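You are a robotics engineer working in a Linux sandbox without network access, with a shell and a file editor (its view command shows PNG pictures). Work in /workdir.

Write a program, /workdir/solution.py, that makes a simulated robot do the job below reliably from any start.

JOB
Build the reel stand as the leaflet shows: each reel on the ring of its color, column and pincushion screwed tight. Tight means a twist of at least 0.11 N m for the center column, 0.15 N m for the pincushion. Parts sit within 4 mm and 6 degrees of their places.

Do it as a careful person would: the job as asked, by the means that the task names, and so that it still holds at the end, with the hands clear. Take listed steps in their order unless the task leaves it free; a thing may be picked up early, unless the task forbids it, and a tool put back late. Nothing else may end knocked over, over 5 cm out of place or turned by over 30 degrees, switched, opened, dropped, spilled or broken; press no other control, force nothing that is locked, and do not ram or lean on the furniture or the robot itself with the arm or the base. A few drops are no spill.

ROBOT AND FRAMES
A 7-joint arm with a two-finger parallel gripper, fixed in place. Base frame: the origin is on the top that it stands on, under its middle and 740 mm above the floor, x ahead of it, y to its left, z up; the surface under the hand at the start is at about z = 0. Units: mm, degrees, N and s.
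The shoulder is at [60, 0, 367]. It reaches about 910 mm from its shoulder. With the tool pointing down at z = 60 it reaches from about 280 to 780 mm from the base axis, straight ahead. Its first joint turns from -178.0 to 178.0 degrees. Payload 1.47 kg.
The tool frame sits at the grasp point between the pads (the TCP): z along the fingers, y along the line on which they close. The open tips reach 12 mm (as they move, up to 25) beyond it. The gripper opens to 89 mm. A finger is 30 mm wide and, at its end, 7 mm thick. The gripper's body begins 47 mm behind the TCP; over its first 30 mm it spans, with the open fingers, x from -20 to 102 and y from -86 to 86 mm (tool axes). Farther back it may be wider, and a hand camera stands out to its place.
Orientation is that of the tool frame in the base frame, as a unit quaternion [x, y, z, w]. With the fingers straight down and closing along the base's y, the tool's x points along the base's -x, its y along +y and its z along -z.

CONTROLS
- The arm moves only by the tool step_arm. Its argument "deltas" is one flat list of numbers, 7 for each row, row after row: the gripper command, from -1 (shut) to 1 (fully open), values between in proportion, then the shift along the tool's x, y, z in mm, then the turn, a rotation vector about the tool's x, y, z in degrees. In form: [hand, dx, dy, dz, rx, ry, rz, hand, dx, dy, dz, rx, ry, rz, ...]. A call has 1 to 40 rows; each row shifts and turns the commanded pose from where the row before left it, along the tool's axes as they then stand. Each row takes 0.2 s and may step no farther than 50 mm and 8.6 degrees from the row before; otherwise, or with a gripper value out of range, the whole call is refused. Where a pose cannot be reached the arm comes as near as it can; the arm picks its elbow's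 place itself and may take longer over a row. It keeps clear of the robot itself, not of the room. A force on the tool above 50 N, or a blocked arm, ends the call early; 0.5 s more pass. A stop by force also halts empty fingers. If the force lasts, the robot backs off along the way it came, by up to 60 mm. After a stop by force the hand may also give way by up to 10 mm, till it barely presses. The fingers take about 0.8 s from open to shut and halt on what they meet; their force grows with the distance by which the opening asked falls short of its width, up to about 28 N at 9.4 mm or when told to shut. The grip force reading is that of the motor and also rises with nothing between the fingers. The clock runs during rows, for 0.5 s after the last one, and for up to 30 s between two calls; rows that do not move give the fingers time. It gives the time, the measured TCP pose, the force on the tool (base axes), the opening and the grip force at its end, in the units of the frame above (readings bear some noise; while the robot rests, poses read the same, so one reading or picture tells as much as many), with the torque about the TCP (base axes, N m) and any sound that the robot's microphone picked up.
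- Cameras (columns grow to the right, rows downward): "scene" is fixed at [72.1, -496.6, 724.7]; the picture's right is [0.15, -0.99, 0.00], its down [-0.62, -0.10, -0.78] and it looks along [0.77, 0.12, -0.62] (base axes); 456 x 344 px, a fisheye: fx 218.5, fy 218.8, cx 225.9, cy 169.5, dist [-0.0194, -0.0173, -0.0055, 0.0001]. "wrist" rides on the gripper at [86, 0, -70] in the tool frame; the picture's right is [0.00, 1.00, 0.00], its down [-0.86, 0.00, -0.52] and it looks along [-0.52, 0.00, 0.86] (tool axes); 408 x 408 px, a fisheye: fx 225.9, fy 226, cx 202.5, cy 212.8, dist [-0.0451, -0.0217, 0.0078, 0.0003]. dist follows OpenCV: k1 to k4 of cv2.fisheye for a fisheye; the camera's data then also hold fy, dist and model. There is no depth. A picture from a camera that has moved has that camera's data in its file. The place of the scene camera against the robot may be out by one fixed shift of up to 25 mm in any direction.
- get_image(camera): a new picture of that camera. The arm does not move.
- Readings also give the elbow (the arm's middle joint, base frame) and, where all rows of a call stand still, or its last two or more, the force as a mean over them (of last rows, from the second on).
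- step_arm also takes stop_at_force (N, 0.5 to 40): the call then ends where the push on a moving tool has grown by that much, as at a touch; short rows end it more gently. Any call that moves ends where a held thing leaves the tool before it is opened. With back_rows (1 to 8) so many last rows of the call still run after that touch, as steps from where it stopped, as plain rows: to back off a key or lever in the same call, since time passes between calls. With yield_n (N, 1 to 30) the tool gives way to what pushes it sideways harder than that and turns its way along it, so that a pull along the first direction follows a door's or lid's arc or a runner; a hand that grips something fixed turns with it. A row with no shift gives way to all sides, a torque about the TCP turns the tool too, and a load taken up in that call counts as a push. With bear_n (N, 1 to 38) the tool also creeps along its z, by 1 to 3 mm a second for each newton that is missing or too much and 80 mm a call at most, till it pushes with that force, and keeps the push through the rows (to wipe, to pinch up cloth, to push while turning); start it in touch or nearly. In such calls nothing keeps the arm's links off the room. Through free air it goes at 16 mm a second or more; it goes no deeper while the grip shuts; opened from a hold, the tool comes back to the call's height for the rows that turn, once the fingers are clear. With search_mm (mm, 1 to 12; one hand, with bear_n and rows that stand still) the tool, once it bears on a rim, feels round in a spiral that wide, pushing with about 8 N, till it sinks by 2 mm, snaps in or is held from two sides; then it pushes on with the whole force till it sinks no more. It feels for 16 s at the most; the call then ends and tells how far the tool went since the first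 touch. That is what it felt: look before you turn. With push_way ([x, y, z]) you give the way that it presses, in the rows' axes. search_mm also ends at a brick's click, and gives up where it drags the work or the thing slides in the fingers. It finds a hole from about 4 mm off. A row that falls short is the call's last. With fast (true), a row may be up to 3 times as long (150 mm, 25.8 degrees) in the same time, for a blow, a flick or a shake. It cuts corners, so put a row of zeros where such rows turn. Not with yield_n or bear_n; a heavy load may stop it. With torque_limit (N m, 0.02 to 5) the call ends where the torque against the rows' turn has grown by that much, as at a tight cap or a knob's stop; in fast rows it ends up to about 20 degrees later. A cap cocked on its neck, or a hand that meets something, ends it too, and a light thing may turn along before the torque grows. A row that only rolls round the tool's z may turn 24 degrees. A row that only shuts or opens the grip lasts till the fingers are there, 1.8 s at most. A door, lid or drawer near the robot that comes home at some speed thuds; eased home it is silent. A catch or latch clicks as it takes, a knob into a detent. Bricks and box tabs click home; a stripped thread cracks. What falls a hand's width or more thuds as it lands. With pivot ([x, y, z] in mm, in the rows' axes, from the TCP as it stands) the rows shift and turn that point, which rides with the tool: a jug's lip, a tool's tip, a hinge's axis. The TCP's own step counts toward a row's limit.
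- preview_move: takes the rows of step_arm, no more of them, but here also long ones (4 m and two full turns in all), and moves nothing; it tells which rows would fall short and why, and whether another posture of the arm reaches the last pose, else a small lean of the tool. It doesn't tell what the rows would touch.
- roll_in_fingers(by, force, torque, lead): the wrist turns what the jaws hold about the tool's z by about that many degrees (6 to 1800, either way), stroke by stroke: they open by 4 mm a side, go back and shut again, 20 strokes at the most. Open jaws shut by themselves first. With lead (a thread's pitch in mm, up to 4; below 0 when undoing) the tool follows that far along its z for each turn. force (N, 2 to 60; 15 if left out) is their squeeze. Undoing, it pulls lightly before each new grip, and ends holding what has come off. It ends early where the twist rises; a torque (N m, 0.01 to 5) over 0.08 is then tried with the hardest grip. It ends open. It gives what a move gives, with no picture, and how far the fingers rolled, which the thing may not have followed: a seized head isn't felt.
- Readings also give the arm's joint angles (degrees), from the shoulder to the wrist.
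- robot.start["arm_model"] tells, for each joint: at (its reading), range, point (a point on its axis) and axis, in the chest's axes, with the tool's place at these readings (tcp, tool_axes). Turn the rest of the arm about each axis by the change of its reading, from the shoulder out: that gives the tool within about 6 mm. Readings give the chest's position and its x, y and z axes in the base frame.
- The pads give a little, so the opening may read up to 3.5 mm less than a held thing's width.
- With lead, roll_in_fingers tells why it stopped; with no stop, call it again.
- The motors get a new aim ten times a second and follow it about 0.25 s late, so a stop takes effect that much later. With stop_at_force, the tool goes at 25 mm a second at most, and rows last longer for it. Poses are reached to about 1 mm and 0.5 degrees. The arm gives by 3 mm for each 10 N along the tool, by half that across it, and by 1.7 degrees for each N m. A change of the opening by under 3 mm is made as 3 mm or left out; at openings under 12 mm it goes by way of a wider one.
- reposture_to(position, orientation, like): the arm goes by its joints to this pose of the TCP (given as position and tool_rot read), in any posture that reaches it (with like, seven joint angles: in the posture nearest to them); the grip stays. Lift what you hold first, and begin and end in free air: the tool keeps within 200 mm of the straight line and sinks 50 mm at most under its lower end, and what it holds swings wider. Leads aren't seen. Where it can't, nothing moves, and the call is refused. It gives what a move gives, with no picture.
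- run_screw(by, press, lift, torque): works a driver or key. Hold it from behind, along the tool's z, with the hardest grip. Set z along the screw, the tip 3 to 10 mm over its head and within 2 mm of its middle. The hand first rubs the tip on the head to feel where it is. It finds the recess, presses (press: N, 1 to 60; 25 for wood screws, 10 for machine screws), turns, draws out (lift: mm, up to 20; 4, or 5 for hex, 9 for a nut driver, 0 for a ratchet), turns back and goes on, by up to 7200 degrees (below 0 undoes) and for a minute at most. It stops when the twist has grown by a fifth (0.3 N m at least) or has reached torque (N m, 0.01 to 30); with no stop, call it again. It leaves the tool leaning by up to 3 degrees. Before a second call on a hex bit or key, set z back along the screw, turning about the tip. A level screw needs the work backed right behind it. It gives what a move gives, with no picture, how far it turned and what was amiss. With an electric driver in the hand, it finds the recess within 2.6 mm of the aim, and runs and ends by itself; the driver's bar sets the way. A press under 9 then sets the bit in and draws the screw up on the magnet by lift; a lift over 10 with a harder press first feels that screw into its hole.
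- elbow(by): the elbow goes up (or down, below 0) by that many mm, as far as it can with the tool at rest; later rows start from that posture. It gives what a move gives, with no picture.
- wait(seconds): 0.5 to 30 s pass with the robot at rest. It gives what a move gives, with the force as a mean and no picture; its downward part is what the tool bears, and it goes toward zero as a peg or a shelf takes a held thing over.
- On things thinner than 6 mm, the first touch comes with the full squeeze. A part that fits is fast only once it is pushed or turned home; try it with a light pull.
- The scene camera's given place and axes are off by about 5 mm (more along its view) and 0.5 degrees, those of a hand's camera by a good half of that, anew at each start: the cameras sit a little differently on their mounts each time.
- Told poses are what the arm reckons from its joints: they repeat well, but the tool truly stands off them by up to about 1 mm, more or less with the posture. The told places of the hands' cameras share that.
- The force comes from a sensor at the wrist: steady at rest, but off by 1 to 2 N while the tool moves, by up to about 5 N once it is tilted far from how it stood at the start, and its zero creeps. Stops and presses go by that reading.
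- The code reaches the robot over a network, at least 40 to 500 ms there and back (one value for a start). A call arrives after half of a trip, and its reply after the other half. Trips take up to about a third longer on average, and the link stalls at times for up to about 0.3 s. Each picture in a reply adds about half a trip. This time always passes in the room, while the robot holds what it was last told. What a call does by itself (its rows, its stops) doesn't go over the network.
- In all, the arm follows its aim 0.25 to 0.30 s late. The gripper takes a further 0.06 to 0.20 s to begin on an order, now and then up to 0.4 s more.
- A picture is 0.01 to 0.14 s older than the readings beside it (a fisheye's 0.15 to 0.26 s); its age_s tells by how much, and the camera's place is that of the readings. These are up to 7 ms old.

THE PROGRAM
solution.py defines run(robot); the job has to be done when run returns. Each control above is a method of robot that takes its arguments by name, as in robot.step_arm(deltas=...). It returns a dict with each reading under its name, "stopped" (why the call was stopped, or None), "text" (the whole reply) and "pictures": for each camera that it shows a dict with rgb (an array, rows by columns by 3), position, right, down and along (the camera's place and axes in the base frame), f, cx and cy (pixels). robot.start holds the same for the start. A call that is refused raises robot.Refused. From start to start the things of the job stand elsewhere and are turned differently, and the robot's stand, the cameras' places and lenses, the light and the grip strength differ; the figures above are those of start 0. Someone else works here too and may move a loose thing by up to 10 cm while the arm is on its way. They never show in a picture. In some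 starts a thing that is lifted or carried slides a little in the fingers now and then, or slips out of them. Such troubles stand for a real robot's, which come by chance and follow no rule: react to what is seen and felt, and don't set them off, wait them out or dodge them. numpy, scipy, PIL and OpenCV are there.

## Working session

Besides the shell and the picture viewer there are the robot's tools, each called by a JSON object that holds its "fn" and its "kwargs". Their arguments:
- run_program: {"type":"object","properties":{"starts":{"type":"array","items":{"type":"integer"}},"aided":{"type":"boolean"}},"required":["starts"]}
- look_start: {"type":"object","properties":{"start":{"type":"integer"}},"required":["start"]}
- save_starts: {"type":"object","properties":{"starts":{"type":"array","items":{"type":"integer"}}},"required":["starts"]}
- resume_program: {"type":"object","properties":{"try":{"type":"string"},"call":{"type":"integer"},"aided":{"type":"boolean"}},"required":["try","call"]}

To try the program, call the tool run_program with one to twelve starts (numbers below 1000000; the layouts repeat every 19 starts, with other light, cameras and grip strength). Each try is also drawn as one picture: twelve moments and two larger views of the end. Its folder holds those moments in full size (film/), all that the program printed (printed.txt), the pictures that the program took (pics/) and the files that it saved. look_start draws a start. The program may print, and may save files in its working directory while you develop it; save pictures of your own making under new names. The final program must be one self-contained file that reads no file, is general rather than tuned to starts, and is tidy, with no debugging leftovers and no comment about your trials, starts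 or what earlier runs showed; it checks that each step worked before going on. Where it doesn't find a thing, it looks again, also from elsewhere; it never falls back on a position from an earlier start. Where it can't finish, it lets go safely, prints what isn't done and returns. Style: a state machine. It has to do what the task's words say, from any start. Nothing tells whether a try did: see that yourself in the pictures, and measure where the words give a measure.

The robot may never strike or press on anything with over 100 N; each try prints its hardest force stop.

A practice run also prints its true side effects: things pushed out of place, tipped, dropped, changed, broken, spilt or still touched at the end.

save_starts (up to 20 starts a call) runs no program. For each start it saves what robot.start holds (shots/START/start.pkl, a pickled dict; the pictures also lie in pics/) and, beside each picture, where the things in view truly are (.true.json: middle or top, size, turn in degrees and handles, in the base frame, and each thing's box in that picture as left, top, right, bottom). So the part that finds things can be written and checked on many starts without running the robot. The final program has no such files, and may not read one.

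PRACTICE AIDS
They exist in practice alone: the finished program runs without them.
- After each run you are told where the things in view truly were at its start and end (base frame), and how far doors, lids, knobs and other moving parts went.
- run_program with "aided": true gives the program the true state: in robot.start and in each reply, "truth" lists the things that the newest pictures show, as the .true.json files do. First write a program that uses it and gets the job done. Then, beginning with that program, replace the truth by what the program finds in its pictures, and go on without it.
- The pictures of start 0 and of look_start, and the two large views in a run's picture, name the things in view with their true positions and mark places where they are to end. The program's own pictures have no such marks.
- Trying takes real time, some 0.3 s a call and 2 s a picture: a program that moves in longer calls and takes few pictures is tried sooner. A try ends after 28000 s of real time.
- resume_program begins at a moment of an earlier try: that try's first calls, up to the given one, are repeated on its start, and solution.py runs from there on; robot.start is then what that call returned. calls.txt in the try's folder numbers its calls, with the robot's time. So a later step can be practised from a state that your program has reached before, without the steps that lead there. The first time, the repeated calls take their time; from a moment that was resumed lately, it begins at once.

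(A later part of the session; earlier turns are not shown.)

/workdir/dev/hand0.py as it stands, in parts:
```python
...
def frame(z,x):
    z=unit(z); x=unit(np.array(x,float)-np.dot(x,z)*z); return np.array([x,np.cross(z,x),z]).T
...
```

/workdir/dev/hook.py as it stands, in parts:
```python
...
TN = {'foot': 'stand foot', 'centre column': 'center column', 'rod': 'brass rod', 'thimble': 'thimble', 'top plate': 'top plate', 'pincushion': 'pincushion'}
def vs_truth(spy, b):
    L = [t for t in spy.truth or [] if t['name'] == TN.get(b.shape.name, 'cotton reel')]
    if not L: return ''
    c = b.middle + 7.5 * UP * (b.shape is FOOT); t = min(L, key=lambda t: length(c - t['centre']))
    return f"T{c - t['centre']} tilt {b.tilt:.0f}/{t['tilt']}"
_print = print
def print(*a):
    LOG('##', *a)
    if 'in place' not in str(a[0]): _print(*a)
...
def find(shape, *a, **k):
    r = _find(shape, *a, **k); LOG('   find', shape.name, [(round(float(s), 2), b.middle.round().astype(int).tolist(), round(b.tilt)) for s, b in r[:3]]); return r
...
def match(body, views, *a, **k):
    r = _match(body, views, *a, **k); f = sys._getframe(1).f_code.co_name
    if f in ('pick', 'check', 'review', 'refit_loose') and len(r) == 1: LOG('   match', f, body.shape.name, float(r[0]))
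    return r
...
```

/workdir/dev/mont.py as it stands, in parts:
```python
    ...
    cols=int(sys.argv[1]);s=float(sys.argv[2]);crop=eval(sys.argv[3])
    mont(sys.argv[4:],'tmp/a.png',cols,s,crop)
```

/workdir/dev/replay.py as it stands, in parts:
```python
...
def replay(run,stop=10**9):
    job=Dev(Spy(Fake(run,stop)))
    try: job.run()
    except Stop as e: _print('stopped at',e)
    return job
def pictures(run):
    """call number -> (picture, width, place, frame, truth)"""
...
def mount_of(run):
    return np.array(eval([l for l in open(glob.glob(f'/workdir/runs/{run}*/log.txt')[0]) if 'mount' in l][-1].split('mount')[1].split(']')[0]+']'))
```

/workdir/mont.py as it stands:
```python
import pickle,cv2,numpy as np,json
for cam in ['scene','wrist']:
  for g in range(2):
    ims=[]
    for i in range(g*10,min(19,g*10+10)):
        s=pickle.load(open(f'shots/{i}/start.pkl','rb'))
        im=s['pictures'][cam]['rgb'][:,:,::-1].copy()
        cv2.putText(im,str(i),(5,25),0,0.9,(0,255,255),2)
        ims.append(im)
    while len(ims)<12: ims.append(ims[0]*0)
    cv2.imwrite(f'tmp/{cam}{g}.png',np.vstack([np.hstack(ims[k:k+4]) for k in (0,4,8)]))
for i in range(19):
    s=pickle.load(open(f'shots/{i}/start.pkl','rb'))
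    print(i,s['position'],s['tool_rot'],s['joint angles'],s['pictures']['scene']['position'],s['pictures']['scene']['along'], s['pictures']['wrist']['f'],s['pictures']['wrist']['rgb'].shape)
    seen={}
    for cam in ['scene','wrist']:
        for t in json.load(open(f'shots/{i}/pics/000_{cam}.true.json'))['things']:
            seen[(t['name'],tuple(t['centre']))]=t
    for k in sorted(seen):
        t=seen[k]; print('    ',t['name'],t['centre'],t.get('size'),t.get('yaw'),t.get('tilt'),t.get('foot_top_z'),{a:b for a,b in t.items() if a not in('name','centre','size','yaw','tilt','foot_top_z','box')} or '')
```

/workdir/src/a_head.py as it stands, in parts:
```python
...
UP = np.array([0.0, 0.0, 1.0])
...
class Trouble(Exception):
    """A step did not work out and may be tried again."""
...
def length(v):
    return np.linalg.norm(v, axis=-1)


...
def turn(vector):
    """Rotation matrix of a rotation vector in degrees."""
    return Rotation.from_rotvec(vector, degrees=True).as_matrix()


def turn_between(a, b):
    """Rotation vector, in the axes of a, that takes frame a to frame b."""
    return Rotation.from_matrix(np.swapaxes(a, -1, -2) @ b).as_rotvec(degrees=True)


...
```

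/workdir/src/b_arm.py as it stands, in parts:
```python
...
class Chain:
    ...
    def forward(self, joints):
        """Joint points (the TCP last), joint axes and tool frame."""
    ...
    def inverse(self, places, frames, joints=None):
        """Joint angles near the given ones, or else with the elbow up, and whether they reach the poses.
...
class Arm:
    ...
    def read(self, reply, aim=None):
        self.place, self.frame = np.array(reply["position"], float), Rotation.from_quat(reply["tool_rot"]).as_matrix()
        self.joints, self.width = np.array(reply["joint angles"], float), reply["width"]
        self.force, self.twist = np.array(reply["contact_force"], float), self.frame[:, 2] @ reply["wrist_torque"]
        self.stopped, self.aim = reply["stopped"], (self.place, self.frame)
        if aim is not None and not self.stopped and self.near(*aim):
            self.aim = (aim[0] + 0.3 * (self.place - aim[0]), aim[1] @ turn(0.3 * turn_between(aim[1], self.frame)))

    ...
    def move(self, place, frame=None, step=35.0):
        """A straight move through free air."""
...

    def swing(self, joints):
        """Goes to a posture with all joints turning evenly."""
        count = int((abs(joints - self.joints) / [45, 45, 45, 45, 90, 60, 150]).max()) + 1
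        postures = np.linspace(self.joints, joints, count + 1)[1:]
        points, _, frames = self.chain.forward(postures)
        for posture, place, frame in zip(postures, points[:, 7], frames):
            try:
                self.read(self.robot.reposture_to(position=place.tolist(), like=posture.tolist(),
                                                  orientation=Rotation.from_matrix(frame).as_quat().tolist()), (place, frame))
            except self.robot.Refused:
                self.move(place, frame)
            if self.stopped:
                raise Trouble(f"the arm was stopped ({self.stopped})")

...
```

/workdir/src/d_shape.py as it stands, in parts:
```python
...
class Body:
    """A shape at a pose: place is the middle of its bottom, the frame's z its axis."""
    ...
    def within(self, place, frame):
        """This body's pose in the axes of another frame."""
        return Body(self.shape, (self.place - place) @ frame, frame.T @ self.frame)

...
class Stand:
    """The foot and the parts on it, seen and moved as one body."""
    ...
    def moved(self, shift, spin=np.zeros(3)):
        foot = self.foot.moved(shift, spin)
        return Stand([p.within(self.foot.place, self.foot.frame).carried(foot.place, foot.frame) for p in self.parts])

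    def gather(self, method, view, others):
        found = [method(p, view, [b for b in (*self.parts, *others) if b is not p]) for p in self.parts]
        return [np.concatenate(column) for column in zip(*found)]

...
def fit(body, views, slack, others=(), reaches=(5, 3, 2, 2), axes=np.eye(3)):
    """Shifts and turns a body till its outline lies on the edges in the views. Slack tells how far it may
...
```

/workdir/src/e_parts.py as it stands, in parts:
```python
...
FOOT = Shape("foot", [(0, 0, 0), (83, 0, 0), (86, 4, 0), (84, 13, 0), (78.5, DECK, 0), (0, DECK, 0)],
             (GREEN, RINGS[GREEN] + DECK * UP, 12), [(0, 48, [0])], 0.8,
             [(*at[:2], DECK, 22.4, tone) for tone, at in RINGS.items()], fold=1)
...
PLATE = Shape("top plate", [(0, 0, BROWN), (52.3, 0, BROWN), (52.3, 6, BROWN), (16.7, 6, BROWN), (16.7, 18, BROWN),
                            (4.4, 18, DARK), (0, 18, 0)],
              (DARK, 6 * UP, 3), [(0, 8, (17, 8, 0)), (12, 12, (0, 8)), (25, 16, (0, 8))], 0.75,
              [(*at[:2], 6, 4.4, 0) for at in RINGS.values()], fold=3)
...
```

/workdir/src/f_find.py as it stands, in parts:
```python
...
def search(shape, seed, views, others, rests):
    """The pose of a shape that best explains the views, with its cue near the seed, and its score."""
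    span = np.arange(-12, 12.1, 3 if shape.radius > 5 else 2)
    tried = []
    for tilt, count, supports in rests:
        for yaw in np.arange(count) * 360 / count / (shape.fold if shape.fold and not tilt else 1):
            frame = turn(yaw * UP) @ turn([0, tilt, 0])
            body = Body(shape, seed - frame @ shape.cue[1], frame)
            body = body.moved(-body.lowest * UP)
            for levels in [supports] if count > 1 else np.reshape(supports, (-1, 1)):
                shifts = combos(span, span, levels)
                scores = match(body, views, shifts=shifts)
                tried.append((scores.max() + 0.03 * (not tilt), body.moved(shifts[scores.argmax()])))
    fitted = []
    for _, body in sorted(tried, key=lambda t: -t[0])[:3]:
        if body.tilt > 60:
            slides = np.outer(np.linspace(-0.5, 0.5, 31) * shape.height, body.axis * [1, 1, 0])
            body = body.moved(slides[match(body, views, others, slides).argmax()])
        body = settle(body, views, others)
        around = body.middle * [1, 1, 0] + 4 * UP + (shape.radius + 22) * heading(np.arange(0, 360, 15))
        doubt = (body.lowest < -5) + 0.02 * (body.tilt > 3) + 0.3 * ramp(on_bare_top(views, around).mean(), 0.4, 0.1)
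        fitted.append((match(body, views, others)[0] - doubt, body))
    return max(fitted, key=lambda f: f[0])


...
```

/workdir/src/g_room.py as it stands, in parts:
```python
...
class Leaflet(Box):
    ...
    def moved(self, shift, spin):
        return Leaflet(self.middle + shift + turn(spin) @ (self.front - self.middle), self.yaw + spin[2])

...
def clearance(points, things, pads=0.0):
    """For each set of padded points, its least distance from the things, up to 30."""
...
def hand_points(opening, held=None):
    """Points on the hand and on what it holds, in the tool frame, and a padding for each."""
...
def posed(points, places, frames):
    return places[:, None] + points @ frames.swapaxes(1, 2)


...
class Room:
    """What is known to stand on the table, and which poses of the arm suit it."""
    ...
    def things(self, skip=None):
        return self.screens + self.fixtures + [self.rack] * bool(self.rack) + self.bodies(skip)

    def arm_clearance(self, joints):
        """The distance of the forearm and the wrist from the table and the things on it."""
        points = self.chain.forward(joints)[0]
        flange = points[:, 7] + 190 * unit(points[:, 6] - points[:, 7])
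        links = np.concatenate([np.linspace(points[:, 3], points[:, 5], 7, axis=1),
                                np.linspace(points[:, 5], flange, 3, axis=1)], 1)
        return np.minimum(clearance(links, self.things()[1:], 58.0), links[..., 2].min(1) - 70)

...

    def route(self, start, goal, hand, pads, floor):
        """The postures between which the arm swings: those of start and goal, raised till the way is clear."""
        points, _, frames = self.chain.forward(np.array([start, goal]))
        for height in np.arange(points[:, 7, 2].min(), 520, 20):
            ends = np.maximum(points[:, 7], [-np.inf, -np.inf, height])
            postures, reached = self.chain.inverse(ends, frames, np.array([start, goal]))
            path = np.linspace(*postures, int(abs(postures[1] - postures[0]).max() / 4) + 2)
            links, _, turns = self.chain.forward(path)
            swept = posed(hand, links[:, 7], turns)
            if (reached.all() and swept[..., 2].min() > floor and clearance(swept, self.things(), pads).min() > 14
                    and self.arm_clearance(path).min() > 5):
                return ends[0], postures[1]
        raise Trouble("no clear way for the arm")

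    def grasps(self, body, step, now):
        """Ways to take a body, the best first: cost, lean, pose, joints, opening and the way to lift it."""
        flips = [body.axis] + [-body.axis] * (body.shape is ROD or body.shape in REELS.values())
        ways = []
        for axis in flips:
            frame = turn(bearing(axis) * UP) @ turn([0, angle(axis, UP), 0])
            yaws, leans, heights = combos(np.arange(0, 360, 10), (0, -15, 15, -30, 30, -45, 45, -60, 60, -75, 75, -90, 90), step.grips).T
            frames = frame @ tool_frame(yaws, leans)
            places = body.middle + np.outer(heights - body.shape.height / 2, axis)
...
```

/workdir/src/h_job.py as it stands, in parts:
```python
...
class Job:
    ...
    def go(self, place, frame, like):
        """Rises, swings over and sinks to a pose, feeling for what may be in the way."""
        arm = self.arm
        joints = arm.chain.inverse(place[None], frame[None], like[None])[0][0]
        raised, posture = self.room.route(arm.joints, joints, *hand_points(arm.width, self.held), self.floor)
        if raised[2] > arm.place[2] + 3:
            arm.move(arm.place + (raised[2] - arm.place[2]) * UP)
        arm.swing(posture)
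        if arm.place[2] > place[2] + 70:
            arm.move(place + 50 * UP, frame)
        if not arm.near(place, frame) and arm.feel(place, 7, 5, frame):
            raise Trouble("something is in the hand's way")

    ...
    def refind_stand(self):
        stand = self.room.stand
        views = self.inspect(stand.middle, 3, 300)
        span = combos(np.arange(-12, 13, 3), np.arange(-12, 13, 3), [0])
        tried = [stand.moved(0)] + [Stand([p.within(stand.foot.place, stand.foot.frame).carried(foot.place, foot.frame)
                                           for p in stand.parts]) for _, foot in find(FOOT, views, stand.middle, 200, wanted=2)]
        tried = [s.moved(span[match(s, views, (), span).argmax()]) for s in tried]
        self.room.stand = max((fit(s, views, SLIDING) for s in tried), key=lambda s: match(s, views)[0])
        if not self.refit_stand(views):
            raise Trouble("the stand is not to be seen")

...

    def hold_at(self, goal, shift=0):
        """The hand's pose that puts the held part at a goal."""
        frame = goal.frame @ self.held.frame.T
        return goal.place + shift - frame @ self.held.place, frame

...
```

```bash
cd /workdir; cat dev/hook.py dev/replay.py build.sh; ls runs/017_start35 runs/017_start35/pics | head -80
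```

```text
# ================= dev hook =================
import pickle, time, traceback, sys, os
np.set_printoptions(precision=1, suppress=True, linewidth=200)
class Spy:
    def __init__(s, robot):
        s.r, s.start, s.Refused, s.rec, s.truth, s.t, s.n = robot, robot.start, robot.Refused, [], robot.start.get('truth'), 0, 0
    def __getattr__(s, name):
        f = getattr(s.r, name)
        def call(**k):
            try: o = f(**k)
            except s.Refused as e:
                s.rec.append((name, str(e))); LOG('   REFUSED', name, str(e)[:80]); raise
            s.n += 1; s.t = o.get('t', s.t); r = dict(o)
            if o.get('pictures'):
                s.truth = o.get('truth'); r['pictures'] = {c: dict(p, rgb=cv2.imencode('.png', p['rgb'])[1]) for c, p in o['pictures'].items()}
            if o.get('stopped'): LOG('   stop', name, o['stopped'][:70], np.array(o['position']), np.array(o['contact_force']), np.round(o['wrist_torque'], 2).tolist(), o['width'])
            for l in o.get('text', '').split('\n'):
                if 'sound' in l or 'heard' in l or 'rolled' in l: LOG('   ', l[:160])
            s.rec.append((name, r)); return o
        return call
LINES = []
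def LOG(*a):
    LINES.append(' '.join(f'{x:.2f}' if isinstance(x, float) else str(x) for x in a))
    if os.environ.get('ECHO'): sys.__stdout__.write(LINES[-1] + '\n')
TN = {'foot': 'stand foot', 'centre column': 'center column', 'rod': 'brass rod', 'thimble': 'thimble', 'top plate': 'top plate', 'pincushion': 'pincushion'}
def vs_truth(spy, b):
    L = [t for t in spy.truth or [] if t['name'] == TN.get(b.shape.name, 'cotton reel')]
    if not L: return ''
    c = b.middle + 7.5 * UP * (b.shape is FOOT); t = min(L, key=lambda t: length(c - t['centre']))
    return f"T{c - t['centre']} tilt {b.tilt:.0f}/{t['tilt']}"
_print = print
def print(*a):
    LOG('##', *a)
    if 'in place' not in str(a[0]): _print(*a)
class Dev(Job):
    def run(self):
        state = self.find_foot
        while state:
            LOG(f'[{self.robot.n} {self.robot.t:.0f}s]', state.__name__, self.steps[0].name if self.steps else '')
            try: state = state()
            except (Trouble, self.robot.Refused) as trouble: state = self.note(trouble)
    def measure_foot(self):
        r = Job.measure_foot(self); LOG('  mount', np.round(self.mount, 2).tolist(), len(self.views), vs_truth(self.robot, self.room.stand.foot), [(l.front, round(l.yaw)) for l in self.room.screens[1:]]); return r
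    def survey(self):
        r = Job.survey(self); LOG('  loose', [(b.shape.name[:4], b.middle.round().astype(int).tolist(), round(b.tilt)) for b in self.room.loose]); return r
    def pick(self):
        LOG('  part', self.part.middle, vs_truth(self.robot, self.part))
        r = Job.pick(self); LOG('  held', self.held.middle, round(angle(self.held.axis, -UP), 1), 'w', self.arm.width, 'purpose', self.purpose, self.arm.joints.round()); return r
    def refit_held(self, view):
        h = self.held; p = Job.refit_held(self, view)
        LOG('  inhand', self.held.middle - h.middle, turn_between(np.eye(3), self.held.frame @ h.frame.T), 'm', float(match(p, [view])[0]), vs_truth(self.robot, p)); return p
    def refit_stand(self, views, others=()):
        s = self.room.stand; ok = Job.refit_stand(self, views, others); n = self.room.stand
        LOG('  stand', (n.middle - s.middle)[:2], round(turn_between(s.foot.frame, n.foot.frame)[2], 1), 'm', float(match(n, views, [*others, *self.room.loose])[0]), ok, vs_truth(self.robot, n.foot)); return ok
    def let_go(self):
        LOG('  letgo', self.held.carried(self.arm.place, self.arm.frame).place if self.held else '', self.arm.joints.round()); Job.let_go(self)
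_find = find
def find(shape, *a, **k):
    r = _find(shape, *a, **k); LOG('   find', shape.name, [(round(float(s), 2), b.middle.round().astype(int).tolist(), round(b.tilt)) for s, b in r[:3]]); return r
_match = match
def match(body, views, *a, **k):
    r = _match(body, views, *a, **k); f = sys._getframe(1).f_code.co_name
    if f in ('pick', 'check', 'review', 'refit_loose') and len(r) == 1: LOG('   match', f, body.shape.name, float(r[0]))
    return r
def run(robot):
    spy = Spy(robot); t0 = time.process_time()
    try: Dev(spy).run()
    except Exception:
        LOG(traceback.format_exc()); _print(traceback.format_exc()[-700:])
    LOG('cpu', round(time.process_time() - t0))
    if not os.environ.get('REPLAY'):
        open('log.txt', 'w').write('\n'.join(LINES) + '\n'); pickle.dump((robot.start, spy.rec), open('rec.pkl', 'wb'))
"""replay(run) runs the current source on the recorded replies; stop=call number raises Stop and returns the job."""
import sys,os,glob,pickle; os.environ['REPLAY']='1'
sys.path.insert(0,'/workdir/dev'); from mont import mont
exec(''.join(open(f).read() for f in sorted(glob.glob('/workdir/src/*.py'))+['/workdir/dev/hook.py']))
exec(open('/workdir/dev/data.py').read().split("def draw")[1].split("NAMES")[0].join(["def draw",""]))
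class Stop(BaseException): pass
class Fake:
    class Refused(Exception): pass
    def __init__(s,run,stop=10**9):
        s.start,s.rec=pickle.load(open(glob.glob(f'/workdir/runs/{run}*/rec.pkl')[0],'rb')); s.k=0; s.n=0; s.stop=stop
    def __getattr__(s,name):
        def call(**k):
            if s.n>=s.stop or s.k>=len(s.rec) or s.rec[s.k][0]!=name: raise Stop(f'{s.n} {name}')
            r=s.rec[s.k][1]; s.k+=1
            if isinstance(r,str): raise s.Refused(r)
            s.n+=1
            if r.get('pictures'): r=dict(r,pictures={c:dict(p,rgb=cv2.imdecode(p['rgb'],1)) for c,p in r['pictures'].items()})
            return r
        return call
def replay(run,stop=10**9):
    job=Dev(Spy(Fake(run,stop)))
    try: job.run()
    except Stop as e: _print('stopped at',e)
    return job
def pictures(run):
    """call number -> (picture, width, place, frame, truth)"""
    f=Fake(run); out={}; n=0; last=f.start
    for name,r in f.rec:
        if isinstance(r,str): continue
        n+=1
        if 'width' in r: last=r
        if r.get('pictures'):
            p=r['pictures']['wrist']; out[n]=(dict(p,rgb=cv2.imdecode(p['rgb'],1)),last['width'],np.array(last['position']),Rotation.from_quat(last['tool_rot']).as_matrix(),r.get('truth'))
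    return out
def mount_of(run):
    return np.array(eval([l for l in open(glob.glob(f'/workdir/runs/{run}*/log.txt')[0]) if 'mount' in l][-1].split('mount')[1].split(']')[0]+']'))
#!/bin/sh
cd /workdir; cat src/*.py > solution.py; [ "$1" = final ] || cat dev/hook.py >> solution.py; python3 -c "compile(open('solution.py').read(),'s','exec')"
runs/017_start35:
calls.txt
film
film.png
log.txt
pics
printed.txt
rec.pkl
solution.py

runs/017_start35/pics:
000_scene.json
000_scene.png
000_wrist.json
000_wrist.png
003_wrist.json
003_wrist.png
007_wrist.json
007_wrist.png
010_wrist.json
010_wrist.png
014_wrist.json
014_wrist.png
017_wrist.json
017_wrist.png
021_wrist.json
021_wrist.png
026_wrist.json
026_wrist.png
033_wrist.json
033_wrist.png
038_wrist.json
038_wrist.png
042_wrist.json
042_wrist.png
045_wrist.json
045_wrist.png
049_wrist.json
049_wrist.png
055_wrist.json
055_wrist.png
059_wrist.json
059_wrist.png
064_wrist.json
064_wrist.png
069_wrist.json
069_wrist.png
073_wrist.json
073_wrist.png
078_wrist.json
078_wrist.png
087_wrist.json
087_wrist.png
094_wrist.json
094_wrist.png
101_wrist.json
101_wrist.png
116_wrist.json
116_wrist.png
120_wrist.json
120_wrist.png
123_wrist.json
123_wrist.png
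137_wrist.json
137_wrist.png
144_wrist.json
144_wrist.png
149_wrist.json
149_wrist.png
158_wrist.json
158_wrist.png
172_wrist.json
172_wrist.png
175_wrist.json
175_wrist.png
178_wrist.json
178_wrist.png
186_wrist.json
186_wrist.png
197_wrist.json
```

```bash
cd /workdir; export OMP_NUM_THREADS=1 OPENBLAS_NUM_THREADS=1; cat dev/mont.py; grep -n "def draw" -A22 dev/data.py; cat > tmp/v1.py <<'E'
exec(open('/workdir/dev/replay.py').read())
P=pictures('017'); print(sorted(P))
m=mount_of('017')
ims=[]
for n in sorted(P):
    if 222<=n<=245:
        pic,w,pl,fr,tr=P[n]
        im=cv2.resize(pic['rgb'][...,::-1],None,fx=1.6,fy=1.6,interpolation=cv2.INTER_CUBIC); cv2.putText(im,str(n),(5,20),0,0.7,(0,255,255),2); ims.append(im)
cv2.imwrite('tmp/a.png',np.hstack(ims[:3]))
_print(sorted(P))
E
python3 tmp/v1.py
```

```text
import sys,cv2,numpy as np
def mont(files,out,cols=3,s=1.5,crop=None):
    ims=[]
    for f in files:
        im=cv2.imread(f) if isinstance(f,str) else f
        if crop: im=im[crop[1]:crop[3],crop[0]:crop[2]]
        im=cv2.resize(im,None,fx=s,fy=s,interpolation=cv2.INTER_CUBIC)
        if isinstance(f,str): cv2.putText(im,f.split('/')[-1][:-4],(3,16),0,0.55,(0,255,255),1)
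        ims.append(im)
    H=max(i.shape[0] for i in ims);W=max(i.shape[1] for i in ims)
    ims=[cv2.copyMakeBorder(i,0,H-i.shape[0],0,W-i.shape[1],0) for i in ims]
    while len(ims)%cols: ims.append(ims[0]*0)
    cv2.imwrite(out,np.vstack([np.hstack(ims[k:k+cols]) for k in range(0,len(ims),cols)]))
if __name__=='__main__':
    cols=int(sys.argv[1]);s=float(sys.argv[2]);crop=eval(sys.argv[3])
    mont(sys.argv[4:],'tmp/a.png',cols,s,crop)
19:def draw(view,bodies,centre=None,half=45,zoom=4,others=()):
20-    c=view.pixels(bodies[0].middle if centre is None else centre)
21-    M=np.array([[zoom,0,zoom*(half-c[0])],[0,zoom,zoom*(half-c[1])]])
22-    g=view.rgb*(0.7+0.3*view.usable[...,None]); im=cv2.warpAffine(g,M,(2*half*zoom,)*2,flags=cv2.INTER_CUBIC)
23-    im=np.clip(im*max(1,110/(np.median(im)+1)),0,255).astype(np.uint8)[:,:,::-1].copy()
24-    for b in bodies:
25-        for p in view.pixels(b.outline(view,others)[0]): cv2.circle(im,tuple((M@[*p,1]).round().astype(int)),1,(255,255,0),-1)
26-    return im
27-def ortho(view,o,ex,ey,w,h,res,img=None):
28-    X,Y=np.meshgrid(np.arange(-w,w,res),np.arange(-h,h,res))
29-    return sample(view.rgb if img is None else img,view.pixels(np.array(o)+X[...,None]*np.array(ex)+Y[...,None]*np.array(ey)))
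30-def bgr(a): return np.clip(a,0,255).astype(np.uint8)[:,:,::-1].copy()
31-NAMES={'cotton reel':None,'brass rod':ROD,'center column':COLUMN,'top plate':PLATE,'pincushion':CUSHION,'thimble':THIMBLE}
32-def quality(b,vs):
33-    r=[]
34-    for v in vs:
35-        P,T=b.outline(v); uv,n=v.trace(P,T); g=sample(v.grain,uv); r+=list(g[:,0]*(n[:,0]**2-n[:,1]**2)+g[:,1]*2*n[:,0]*n[:,1])
36-    return np.mean(r) if r else 0
37-def truths(n,d):
38-    f=f'/workdir/tmp/truth{n}.pkl'
39-    shapes={s.name:s for s in [ROD,COLUMN,PLATE,CUSHION,THIMBLE,*REELS.values()]}
40-    if os.path.exists(f): return [(Body(shapes[a],b,c),[d['views'][i] for i in ix]) for a,b,c,ix in pickle.load(open(f,'rb'))]
41-    out=[]
[3, 6, 9, 12, 15, 18, 22, 28, 32, 35, 38, 41, 46, 49, 53, 57, 60, 64, 71, 77, 83, 95, 98, 101, 112, 118, 122, 130, 142, 145, 148, 155, 165, 168, 201, 204, 207, 210, 214, 221, 230, 233, 238, 243, 246, 251, 254, 259, 262, 267, 270, 275, 278, 283, 286, 291, 294, 299, 302, 307, 310, 313, 318, 321, 331, 334, 339, 344, 349, 352, 355, 369, 376]
[3, 6, 9, 12, 15, 18, 22, 28, 32, 35, 38, 41, 46, 49, 53, 57, 60, 64, 71, 77, 83, 95, 98, 101, 112, 118, 122, 130, 142, 145, 148, 155, 165, 168, 201, 204, 207, 210, 214, 221, 230, 233, 238, 243, 246, 251, 254, 259, 262, 267, 270, 275, 278, 283, 286, 291, 294, 299, 302, 307, 310, 313, 318, 321, 331, 334, 339, 344, 349, 352, 355, 369, 376]
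```

View /workdir/tmp/a.png

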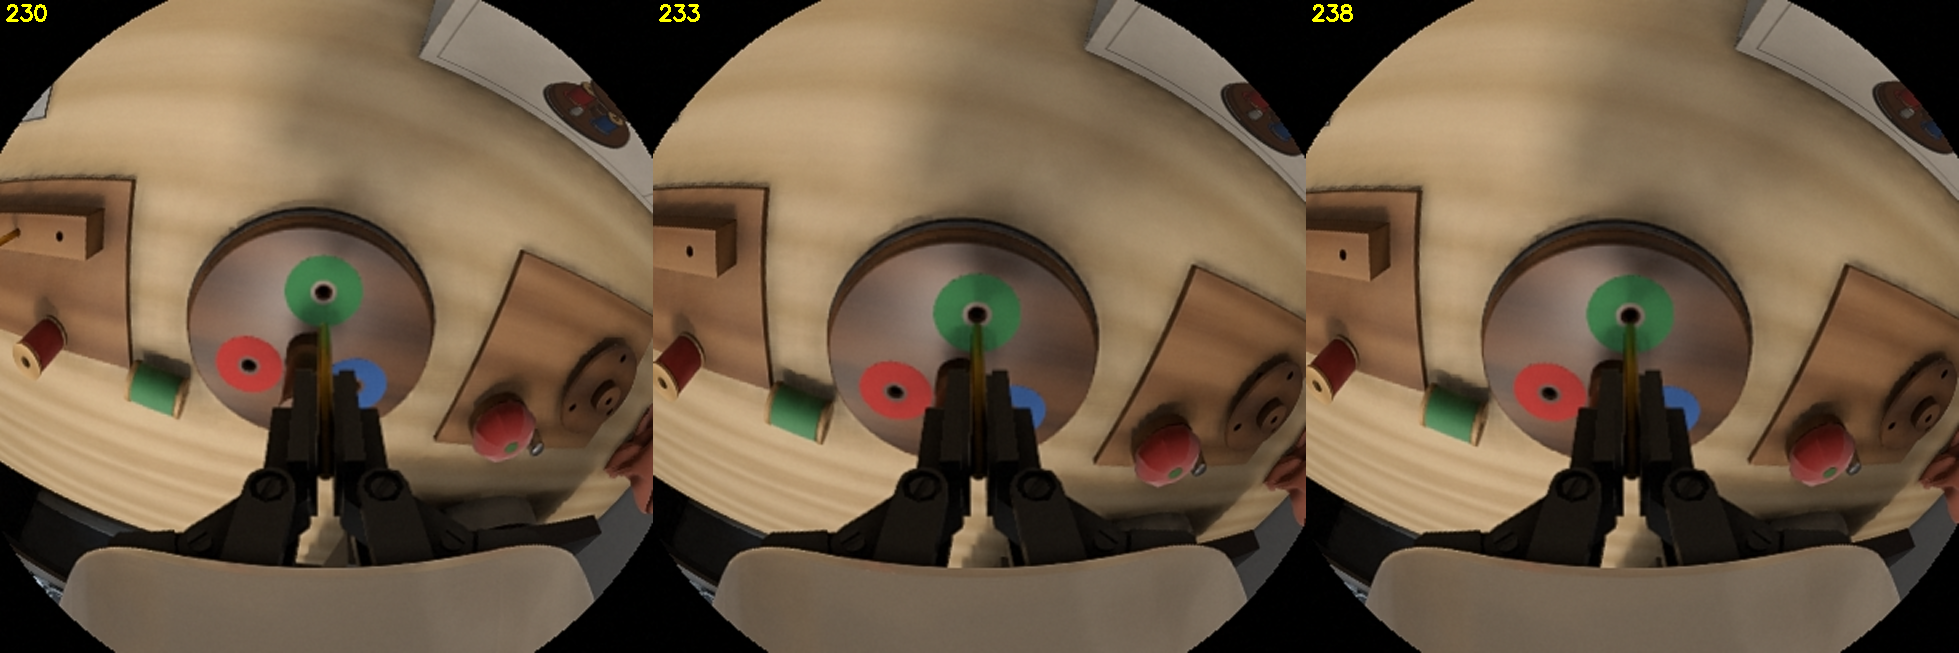

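```bash
cd /workdir; export OMP_NUM_THREADS=1 OPENBLAS_NUM_THREADS=1; cat > tmp/v2.py <<'E'
exec(open('/workdir/dev/replay.py').read())
P=pictures('017')
for t in P[233][4]: _print(t)
job=replay('017',340)
F=job.room.stand.foot.frame; _print(np.round(F.T@F,5).tolist())
job=replay('017',118)
_print(job.arm.joints, job.arm.place)
E
time python3 tmp/v2.py; sed -n 105,135p runs/017_start35/calls.txt | cut -c1-200; cat runs/017_start35/printed.txt | tail -20
```

```text
{'name': 'brass rod', 'centre': [330.0, 560.0, 52.0], 'size': [6.0, 6.0, 87.0], 'yaw': 90.0, 'tilt': 0, 'foot_top_z': [8.0, 95.0]}
{'name': 'cotton reel', 'centre': [232.0, 499.0, 31.0], 'size': [35.0, 33.0, 46.0], 'yaw': 123.0, 'tilt': 0, 'foot_top_z': [8.0, 54.0]}
{'name': 'brass rod', 'centre': [330.0, 510.0, 52.0], 'size': [6.0, 6.0, 87.0], 'yaw': 90.0, 'tilt': 0, 'foot_top_z': [8.0, 95.0]}
{'name': 'cotton reel', 'centre': [210.0, 386.0, 17.0], 'size': [35.0, 33.0, 46.0], 'yaw': 172.0, 'tilt': 90, 'foot_top_z': [0.0, 33.0]}
{'name': 'brass rod', 'centre': [322.0, 280.0, 84.0], 'size': [6.0, 6.0, 87.0], 'yaw': -30.0, 'tilt': 0, 'foot_top_z': [41.0, 128.0]}
{'name': 'cotton reel', 'centre': [257.0, 640.0, 23.0], 'size': [35.0, 33.0, 46.0], 'yaw': 167.0, 'tilt': 0, 'foot_top_z': [0.0, 46.0]}
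{'name': 'top plate', 'centre': [293.0, -3.0, 26.0], 'size': [108.0, 106.0, 18.0], 'yaw': -88.0, 'tilt': 0, 'foot_top_z': [17.0, 35.0]}
{'name': 'thimble', 'centre': [219.0, 45.0, 19.0], 'size': [20.0, 19.0, 22.0], 'yaw': 92.0, 'tilt': 0, 'foot_top_z': [8.0, 31.0]}
{'name': 'center column', 'centre': [280.0, 280.0, 71.0], 'size': [27.0, 26.0, 90.0], 'yaw': -120.0, 'tilt': 0, 'foot_top_z': [26.0, 116.0]}
{'name': 'pincushion', 'centre': [245.0, 111.0, 31.0], 'size': [56.0, 56.0, 45.0], 'yaw': 92.0, 'tilt': 0, 'foot_top_z': [8.0, 53.0]}
{'name': 'stand foot', 'centre': [280.0, 280.0, 21.0], 'size': [172.0, 172.0, 41.0], 'yaw': -90.0, 'tilt': 0, 'foot_top_z': [0.0, 41.0]}
{'name': 'reel board', 'centre': [290.0, 510.0, 16.0], 'size': [190.0, 150.0, 32.0], 'yaw': -90.0, 'tilt': 0, 'foot_top_z': [0.0, 32.0]}
{'name': 'top parts board', 'centre': [292.0, 42.0, 9.0], 'size': [220.0, 180.0, 17.0], 'yaw': -88.0, 'tilt': 0, 'foot_top_z': [0.0, 17.0]}
{'name': 'stand leaflet', 'centre': [567.0, 49.0, 133.0], 'size': [420.0, 193.0, 265.0], 'yaw': -91.0, 'tilt': 0, 'foot_top_z': [0.0, 265.0]}
{'name': 'small neck band', 'centre': [450.0, 598.0, 2.0], 'corners': [[418.0, 683.0, 1.0], [415.0, 518.0, 1.0], [484.0, 519.0, 2.0], [484.0, 683.0, 1.0]], 'top_z': 3.0, 'own_corners': [[415.0, 518.0, 1.0], [481.0, 518.0, 1.0], [484.0, 519.0, 2.0], [417.0, 518.0, 3.0]], 'lies_open': 0.56}
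centre column: no clear way for the arm
rod for the green reel: it does not go on
stopped at 340 step_arm
[[0.87629, -0.0001, -0.0], [-0.0001, 0.93928, -0.0], [-0.0, -0.0, 0.95884]]
centre column: no clear way for the arm
stopped at 118 step_arm
[ 27.1  56.  -40.1 157.6  17.1 -42.2  59.9] [ 373.6 -257.7   64.1]
105 148.1 s reposture_to
106 150.1 s reposture_to
107 151.8 s reposture_to
108 154.2 s step_arm
109 156.3 s step_arm
110 159.1 s step_arm
111 160.0 s step_arm
112 160.1 s get_image
113 163.4 s step_arm
114 164.7 s step_arm
115 165.8 s step_arm
116 167.3 s step_arm
117 168.2 s step_arm
118 168.3 s get_image
119 169.8 s step_arm
120 171.2 s step_arm
121 172.1 s step_arm
122 172.2 s get_image
123 174.8 s step_arm
124 176.6 s reposture_to
125 178.3 s reposture_to
126 180.1 s reposture_to
127 182.2 s step_arm
128 185.1 s step_arm
129 186.0 s step_arm
130 186.1 s get_image
131 187.2 s step_arm
132 191.7 s step_arm
133 192.6 s step_arm
134 193.9 s step_arm
135 195.0 s step_arm
centre column: no clear way for the arm
rod for the green reel: it does not go on
rod for the green reel: the stand is not to be seen
rod for the green reel: the hand has no room at the stand
rod for the green reel: the hand has no room at the stand
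rod for the green reel: the hand has no room at the stand
rod for the green reel: the hand has no room at the stand
rod for the green reel: the hand has no room at the stand
rod for the green reel: the hand has no room at the stand
Not done: rod for the green reel, rod for the red reel, rod for the blue reel, green reel, red reel, blue reel, thimble, top plate, pincushion.
real	0m39.323s
user	0m39.320s
sys	0m0.692s
```

```bash
cd /workdir; export OMP_NUM_THREADS=1 OPENBLAS_NUM_THREADS=1; cat > tmp/v2.py <<'E'
exec(open('/workdir/dev/replay.py').read())
_route=Room.route
def route(self,start,goal,hand,pads,floor):
    try: return _route(self,start,goal,hand,pads,floor)
    except Trouble:
        _print(start,goal)
        points, _, frames = self.chain.forward(np.array([start, goal]))
        for height in np.arange(points[:, 7, 2].min(), 520, 20):
            ends = np.maximum(points[:, 7], [-np.inf, -np.inf, height])
            postures, reached = self.chain.inverse(ends, frames, np.array([start, goal]))
            path = np.linspace(*postures, int(abs(postures[1] - postures[0]).max() / 4) + 2)
            links, _, turns = self.chain.forward(path)
            swept = posed(hand, links[:, 7], turns)
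            _print(round(height),reached,postures.round().tolist(),swept[..., 2].min().round(), clearance(swept, self.things(), pads).min().round(), self.arm_clearance(path).min().round())
        raise
Room.route=route
job=replay('017',118)
E
time python3 tmp/v2.py
```

```text
[ 27.1  56.  -40.1 157.6  17.1 -42.2  59.9] [-27.3  55.3  -2.4  77.8 -13.1  89.5 -16.7]
64 [ True  True] [[27.0, 56.0, -40.0, 158.0, 17.0, -42.0, 60.0], [-27.0, 55.0, -2.0, 78.0, -13.0, 89.0, -17.0]] -125.0 -13.0 -24.0
84 [ True  True] [[29.0, 52.0, -43.0, 160.0, 17.0, -40.0, 58.0], [-27.0, 55.0, -2.0, 78.0, -13.0, 89.0, -17.0]] -108.0 -13.0 -19.0
104 [ True  True] [[32.0, 47.0, -47.0, 162.0, 17.0, -38.0, 55.0], [-27.0, 53.0, -2.0, 78.0, -13.0, 91.0, -17.0]] -85.0 -10.0 -12.0
124 [ True  True] [[36.0, 43.0, -51.0, 163.0, 17.0, -35.0, 52.0], [-27.0, 51.0, -3.0, 79.0, -13.0, 93.0, -17.0]] -60.0 -7.0 -6.0
144 [ True  True] [[41.0, 38.0, -57.0, 165.0, 18.0, -32.0, 48.0], [-27.0, 49.0, -3.0, 79.0, -13.0, 95.0, -18.0]] -35.0 -3.0 -0.0
164 [ True  True] [[47.0, 34.0, -63.0, 166.0, 21.0, -28.0, 43.0], [-27.0, 47.0, -3.0, 79.0, -13.0, 97.0, -18.0]] -11.0 -2.0 4.0
184 [ True  True] [[56.0, 32.0, -71.0, 167.0, 25.0, -24.0, 38.0], [-27.0, 45.0, -3.0, 78.0, -13.0, 99.0, -19.0]] 13.0 -2.0 7.0
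204 [ True  True] [[65.0, 30.0, -80.0, 167.0, 29.0, -20.0, 32.0], [-27.0, 44.0, -3.0, 78.0, -13.0, 101.0, -19.0]] 35.0 -3.0 9.0
224 [ True  True] [[75.0, 31.0, -90.0, 167.0, 33.0, -15.0, 27.0], [-27.0, 42.0, -3.0, 77.0, -14.0, 103.0, -20.0]] 53.0 -3.0 10.0
244 [ True  True] [[84.0, 33.0, -99.0, 166.0, 35.0, -9.0, 24.0], [-27.0, 41.0, -3.0, 75.0, -14.0, 106.0, -20.0]] 68.0 0.0 10.0
264 [ True  True] [[90.0, 37.0, -106.0, 166.0, 36.0, -4.0, 21.0], [-26.0, 40.0, -3.0, 74.0, -14.0, 108.0, -21.0]] 80.0 4.0 12.0
284 [ True  True] [[94.0, 41.0, -111.0, 165.0, 37.0, 2.0, 19.0], [-26.0, 39.0, -3.0, 72.0, -14.0, 111.0, -22.0]] 90.0 8.0 14.0
304 [ True  True] [[97.0, 44.0, -116.0, 164.0, 36.0, 7.0, 18.0], [-26.0, 39.0, -3.0, 70.0, -14.0, 114.0, -23.0]] 102.0 10.0 17.0
324 [ True  True] [[99.0, 47.0, -120.0, 163.0, 34.0, 12.0, 17.0], [-26.0, 38.0, -3.0, 67.0, -15.0, 116.0, -23.0]] 117.0 11.0 19.0
344 [ True  True] [[100.0, 50.0, -124.0, 161.0, 33.0, 16.0, 17.0], [-26.0, 38.0, -3.0, 64.0, -15.0, 119.0, -24.0]] 133.0 9.0 16.0
364 [ True  True] [[100.0, 52.0, -127.0, 159.0, 32.0, 21.0, 15.0], [-26.0, 38.0, -3.0, 61.0, -15.0, 123.0, -25.0]] 149.0 5.0 11.0
384 [ True  True] [[100.0, 54.0, -129.0, 157.0, 31.0, 25.0, 14.0], [-26.0, 39.0, -4.0, 57.0, -16.0, 126.0, -26.0]] 167.0 0.0 6.0
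404 [ True  True] [[100.0, 56.0, -132.0, 155.0, 29.0, 28.0, 14.0], [-26.0, 40.0, -4.0, 51.0, -17.0, 130.0, -28.0]] 188.0 -6.0 -2.0
424 [ True  True] [[100.0, 56.0, -134.0, 153.0, 28.0, 32.0, 13.0], [-26.0, 42.0, -4.0, 45.0, -18.0, 134.0, -30.0]] 212.0 -16.0 -12.0
444 [ True  True] [[99.0, 57.0, -136.0, 150.0, 27.0, 35.0, 13.0], [-25.0, 46.0, -5.0, 34.0, -19.0, 140.0, -33.0]] 242.0 -33.0 -30.0
464 [ True False] [[98.0, 57.0, -138.0, 147.0, 26.0, 38.0, 12.0], [-22.0, 46.0, -15.0, 32.0, -14.0, 142.0, -37.0]] 279.0 -29.0 -23.0
484 [ True False] [[98.0, 57.0, -140.0, 144.0, 24.0, 41.0, 12.0], [-22.0, 46.0, -14.0, 29.0, -16.0, 144.0, -38.0]] 296.0 -31.0 -25.0
504 [ True False] [[97.0, 57.0, -141.0, 141.0, 23.0, 44.0, 12.0], [-22.0, 45.0, -14.0, 30.0, -16.0, 145.0, -38.0]] 313.0 -27.0 -21.0
centre column: no clear way for the arm
stopped at 118 step_arm
real	0m15.385s
user	0m15.350s
sys	0m0.416s
```

```bash
cd /workdir; cat > tmp/ed.py <<'E'
import sys
def sub(f,a,b,n=1):
    p='/workdir/'+(f if '/' in f else 'src/'+f+'.py'); s=open(p).read()
    assert s.count(a)>=1,('missing',f,a[:60]); assert n==0 or s.count(a)==n,('count',s.count(a),a[:60])
    open(p,'w').write(s.replace(a,b))
def between(f,a,z,b):
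    p='/workdir/'+(f if '/' in f else 'src/'+f+'.py'); s=open(p).read()
    i=s.index(a); j=s.index(z,i+len(a)); open(p,'w').write(s[:i]+b+s[j:])
E
cat > tmp/e1.py <<'E'
from ed import *
between('d_shape','''        foot = self.foot.moved(shift, spin)''','''    def gather''','''        rotation = turn(spin)
        return Stand([Body(p.shape, self.middle + shift + rotation @ (p.place - self.middle), rotation @ p.frame)
                      for p in self.parts])

''')
between('g_room','    def route(','    def grasps','''    def route(self, start, goal, hand, pads, floor):
        """Postures for the arm to swing through from start to goal, raised till the way is clear, and their height."""
        postures = np.linspace(start, goal, int((abs(goal - start) / [45, 45, 45, 45, 90, 50, 150]).max()) + 2)
        points, _, frames = self.chain.forward(postures)
        for height in np.arange(points[[0, -1], 7, 2].min(), 520, 20):
            postures, reached = self.chain.inverse(np.maximum(points[:, 7], [-np.inf, -np.inf, height]), frames, postures)
            path = np.linspace(postures[:-1], postures[1:], 12).reshape(-1, 7)
            links, _, turns = self.chain.forward(path)
            swept = posed(hand, links[:, 7], turns)
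            if (reached.all() and swept[..., 2].min() > floor and clearance(swept, self.things(), pads).min() > 14
                    and self.arm_clearance(path).min() > 5):
                return postures[1:], height
        raise Trouble("no clear way for the arm")

''')
between('b_arm','    def swing(','        points, _, frames','''    def swing(self, postures):
        """Goes from posture to posture with all joints turning evenly."""
''')
between('h_job','        raised, posture = ','        if arm.place[2] > place[2] + 70','''        postures, height = self.room.route(arm.joints, joints, *hand_points(arm.width, self.held), self.floor)
        if height > arm.place[2] + 3:
            arm.move(arm.place + (height - arm.place[2]) * UP)
        arm.swing(postures)
''')
between('h_job','        tried = [stand.moved(0)] +','        tried = [s.moved(span','''        tried = [stand] + [stand.moved(foot.middle - stand.middle, turn_between(stand.foot.frame, foot.frame))
                           for _, foot in find(FOOT, views, stand.middle, 200, wanted=2)]
''')
between('h_job','        tried = []\n        for swing','    def hold_at','''        tried = []
        for swing in np.arange(-24, 25, 3):
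            spin = swing * arm.frame[:, 1]
            body = part.moved((turn(spin) - np.eye(3)) @ (part.middle - pads), spin)
            scores = match(body, [view], (), slides) - 0.004 * (abs(swing) + length(slides) + length(slides[:, :2]))
            tried.append((scores.max(), body.moved(slides[scores.argmax()])))
        score, slid = max(tried, key=lambda t: t[0])
        if score > match(part, [view])[0] + 0.08:
            part = fit(slid, [view], [0.3, 0.15, 0.6, 0.1, 0.5, 1], (), (3, 2, 2), arm.frame)
        elif part.shape is PLATE:
            part = fit(part, [view], [0.1, 0.1, 0.03, 0.02, 0.05, 1], (), (3, 2, 2), arm.frame)
        self.held = part.within(arm.place, arm.frame)
        return part

''')
sub('dev/hook.py','''vs_truth(self.robot, p)); return p''','''vs_truth(self.robot, p), 'true in tool', in_tool(self.robot, self.arm, p)); return p''')
sub('dev/hook.py','''_print = print''','''def in_tool(spy, arm, b):
    L = [t for t in spy.truth or [] if t['name'] == TN.get(b.shape.name, 'cotton reel')]
    if not L: return ''
    t = min(L, key=lambda t: length(b.middle - t['centre'])); return (t['centre'] - arm.place) @ arm.frame
_print = print''')
E
cd tmp; python3 e1.py; cd ..; ./build.sh
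```

```text
(no output)
```

{"fn": "run_program", "kwargs": {"starts": [35,0], "aided": true}}

```text
start 35: the program ran to its end; ended at 1287 s after 893 calls; force stops 0; side effects: none; picture: runs/018_start35/film.png
truly, at the start (base frame, mm): brass rod middle [330.0, 560.0, 52.0], turned 90.0 degrees; cotton reel middle [232.0, 499.0, 31.0], turned 123.0 degrees; brass rod middle [330.0, 510.0, 52.0], turned 90.0 degrees; cotton reel middle [210.0, 386.0, 17.0], turned 172.0 degrees; brass rod middle [330.0, 460.0, 52.0], turned 90.0 degrees; cotton reel middle [257.0, 640.0, 23.0], turned 167.0 degrees; top plate middle [293.0, -3.0, 26.0], turned -88.0 degrees; thimble middle [219.0, 45.0, 19.0], turned 92.0 degrees; center column middle [377.0, -7.0, 21.0], turned -148.0 degrees; pincushion middle [245.0, 111.0, 31.0], turned 92.0 degrees; stand foot middle [280.0, 280.0, 21.0], turned -90.0 degrees; reel board middle [290.0, 510.0, 16.0], turned -90.0 degrees
truly, at the end (base frame, mm): cotton reel middle [259.0, 316.0, 49.0], turned 104.0 degrees; cotton reel middle [319.0, 280.0, 49.0], turned 35.0 degrees; brass rod middle [320.0, 280.0, 54.0], turned 120.0 degrees; cotton reel middle [261.0, 246.0, 49.0], turned 43.0 degrees; top plate middle [293.0, -3.0, 26.0], turned -88.0 degrees; thimble middle [219.0, 45.0, 19.0], turned 92.0 degrees; center column middle [280.0, 280.0, 71.0], turned -161.0 degrees; pincushion middle [245.0, 111.0, 31.0], turned 92.0 degrees; top parts board middle [292.0, 42.0, 9.0], turned -88.0 degrees; stand foot middle [280.0, 280.0, 21.0], turned -90.0 degrees; orange shorts middle [225.0, -245.0, 42.0], its own corners (two of the hem, then the upper outer ends) [[177.0, -217.0, 1.0],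 [211.0, -301.0, 1.0], [263.0, -269.0, 4.0], [262.0, -219.0, 1.0]], the middle of its top edge [299.0, -225.0, 2.0], 19% lying open; stand leaflet middle [567.0, 49.0, 133.0], turned -91.0 degrees
thimble: the arm does not reach its goal
thimble: the arm does not reach its goal
thimble: the arm does not reach its goal
thimble: the arm does not reach its goal
thimble: the arm does not reach its goal
thimble: the arm does not reach its goal
thimble: the arm does not reach its goal
thimble: the arm does not reach its goal
Not done: thimble, top plate, pincushion.

start 0: the program ran to its end; ended at 50 s after 45 calls; force stops 1, the hardest at 50 N; side effects: none; picture: runs/018_start0/film.png
truly, at the start (base frame, mm): brass rod middle [332.0, -134.0, 52.0], turned 91.0 degrees; cotton reel middle [260.0, -130.0, 31.0], turned 16.0 degrees; cotton reel middle [267.0, -272.0, 31.0], turned -14.0 degrees; cotton reel middle [166.0, -140.0, 23.0], turned 74.0 degrees; top plate middle [288.0, -709.0, 26.0], turned -95.0 degrees; thimble middle [220.0, -653.0, 19.0], turned 85.0 degrees; center column middle [406.0, -541.0, 13.0], turned 12.0 degrees; pincushion middle [253.0, -590.0, 31.0], turned 85.0 degrees; stand foot middle [280.0, -420.0, 21.0], turned -90.0 degrees
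truly, at the end (base frame, mm): brass rod middle [332.0, -134.0, 52.0], turned 91.0 degrees; cotton reel middle [260.0, -130.0, 31.0], turned 16.0 degrees; brass rod middle [333.0, -184.0, 52.0], turned 91.0 degrees; cotton reel middle [267.0, -272.0, 31.0], turned -14.0 degrees; brass rod middle [334.0, -234.0, 52.0], turned 91.0 degrees; cotton reel middle [166.0, -140.0, 23.0], turned 74.0 degrees; top plate middle [288.0, -709.0, 26.0], turned -95.0 degrees; thimble middle [220.0, -653.0, 19.0], turned 85.0 degrees; center column middle [406.0, -541.0, 13.0], turned 12.0 degrees; pincushion middle [253.0, -590.0, 31.0], turned 85.0 degrees; small neck band middle [450.0, -102.0, 2.0], its own corners [[415.0, -182.0, 1.0], [482.0, -182.0, 1.0], [484.0, -181.0, 2.0], [418.0, -182.0, 3.0]], 56% lying open; reel board middle [293.0, -185.0, 16.0], turned -89.0 degrees
centre column: the arm was stopped (the force on the tool passed its limit at 50 N (the readings are from after the stop); the commanded pose is now the measured one)
centre column: the arm was stopped (stopped in row 6: the arm was blocked (forearm on something outside); the commanded pose is now the measured one)
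centre column: the arm was stopped (stopped in row 1: the arm was blocked (forearm on something outside); the commanded pose is now the measured one)
centre column: the arm was stopped (stopped in row 1: the arm was blocked (forearm on something outside); the commanded pose is now the measured one)
centre column: the arm was stopped (stopped in row 1: the arm was blocked (forearm on something outside); the commanded pose is now the measured one)
centre column: the arm was stopped (stopped in row 1: the arm was blocked (forearm on something outside); the commanded pose is now the measured one)
centre column: the arm was stopped (stopped in row 1: the arm was blocked (forearm on something outside); the commanded pose is now the measured one)
centre column: the arm was stopped (stopped in row 1: the arm was blocked (forearm on something outside); the commanded pose is now the measured one)
Not done: centre column, rod for the green reel, rod for the red reel, rod for the blue reel, green reel, red reel, blue reel, thimble, top plate, pincushion.
```

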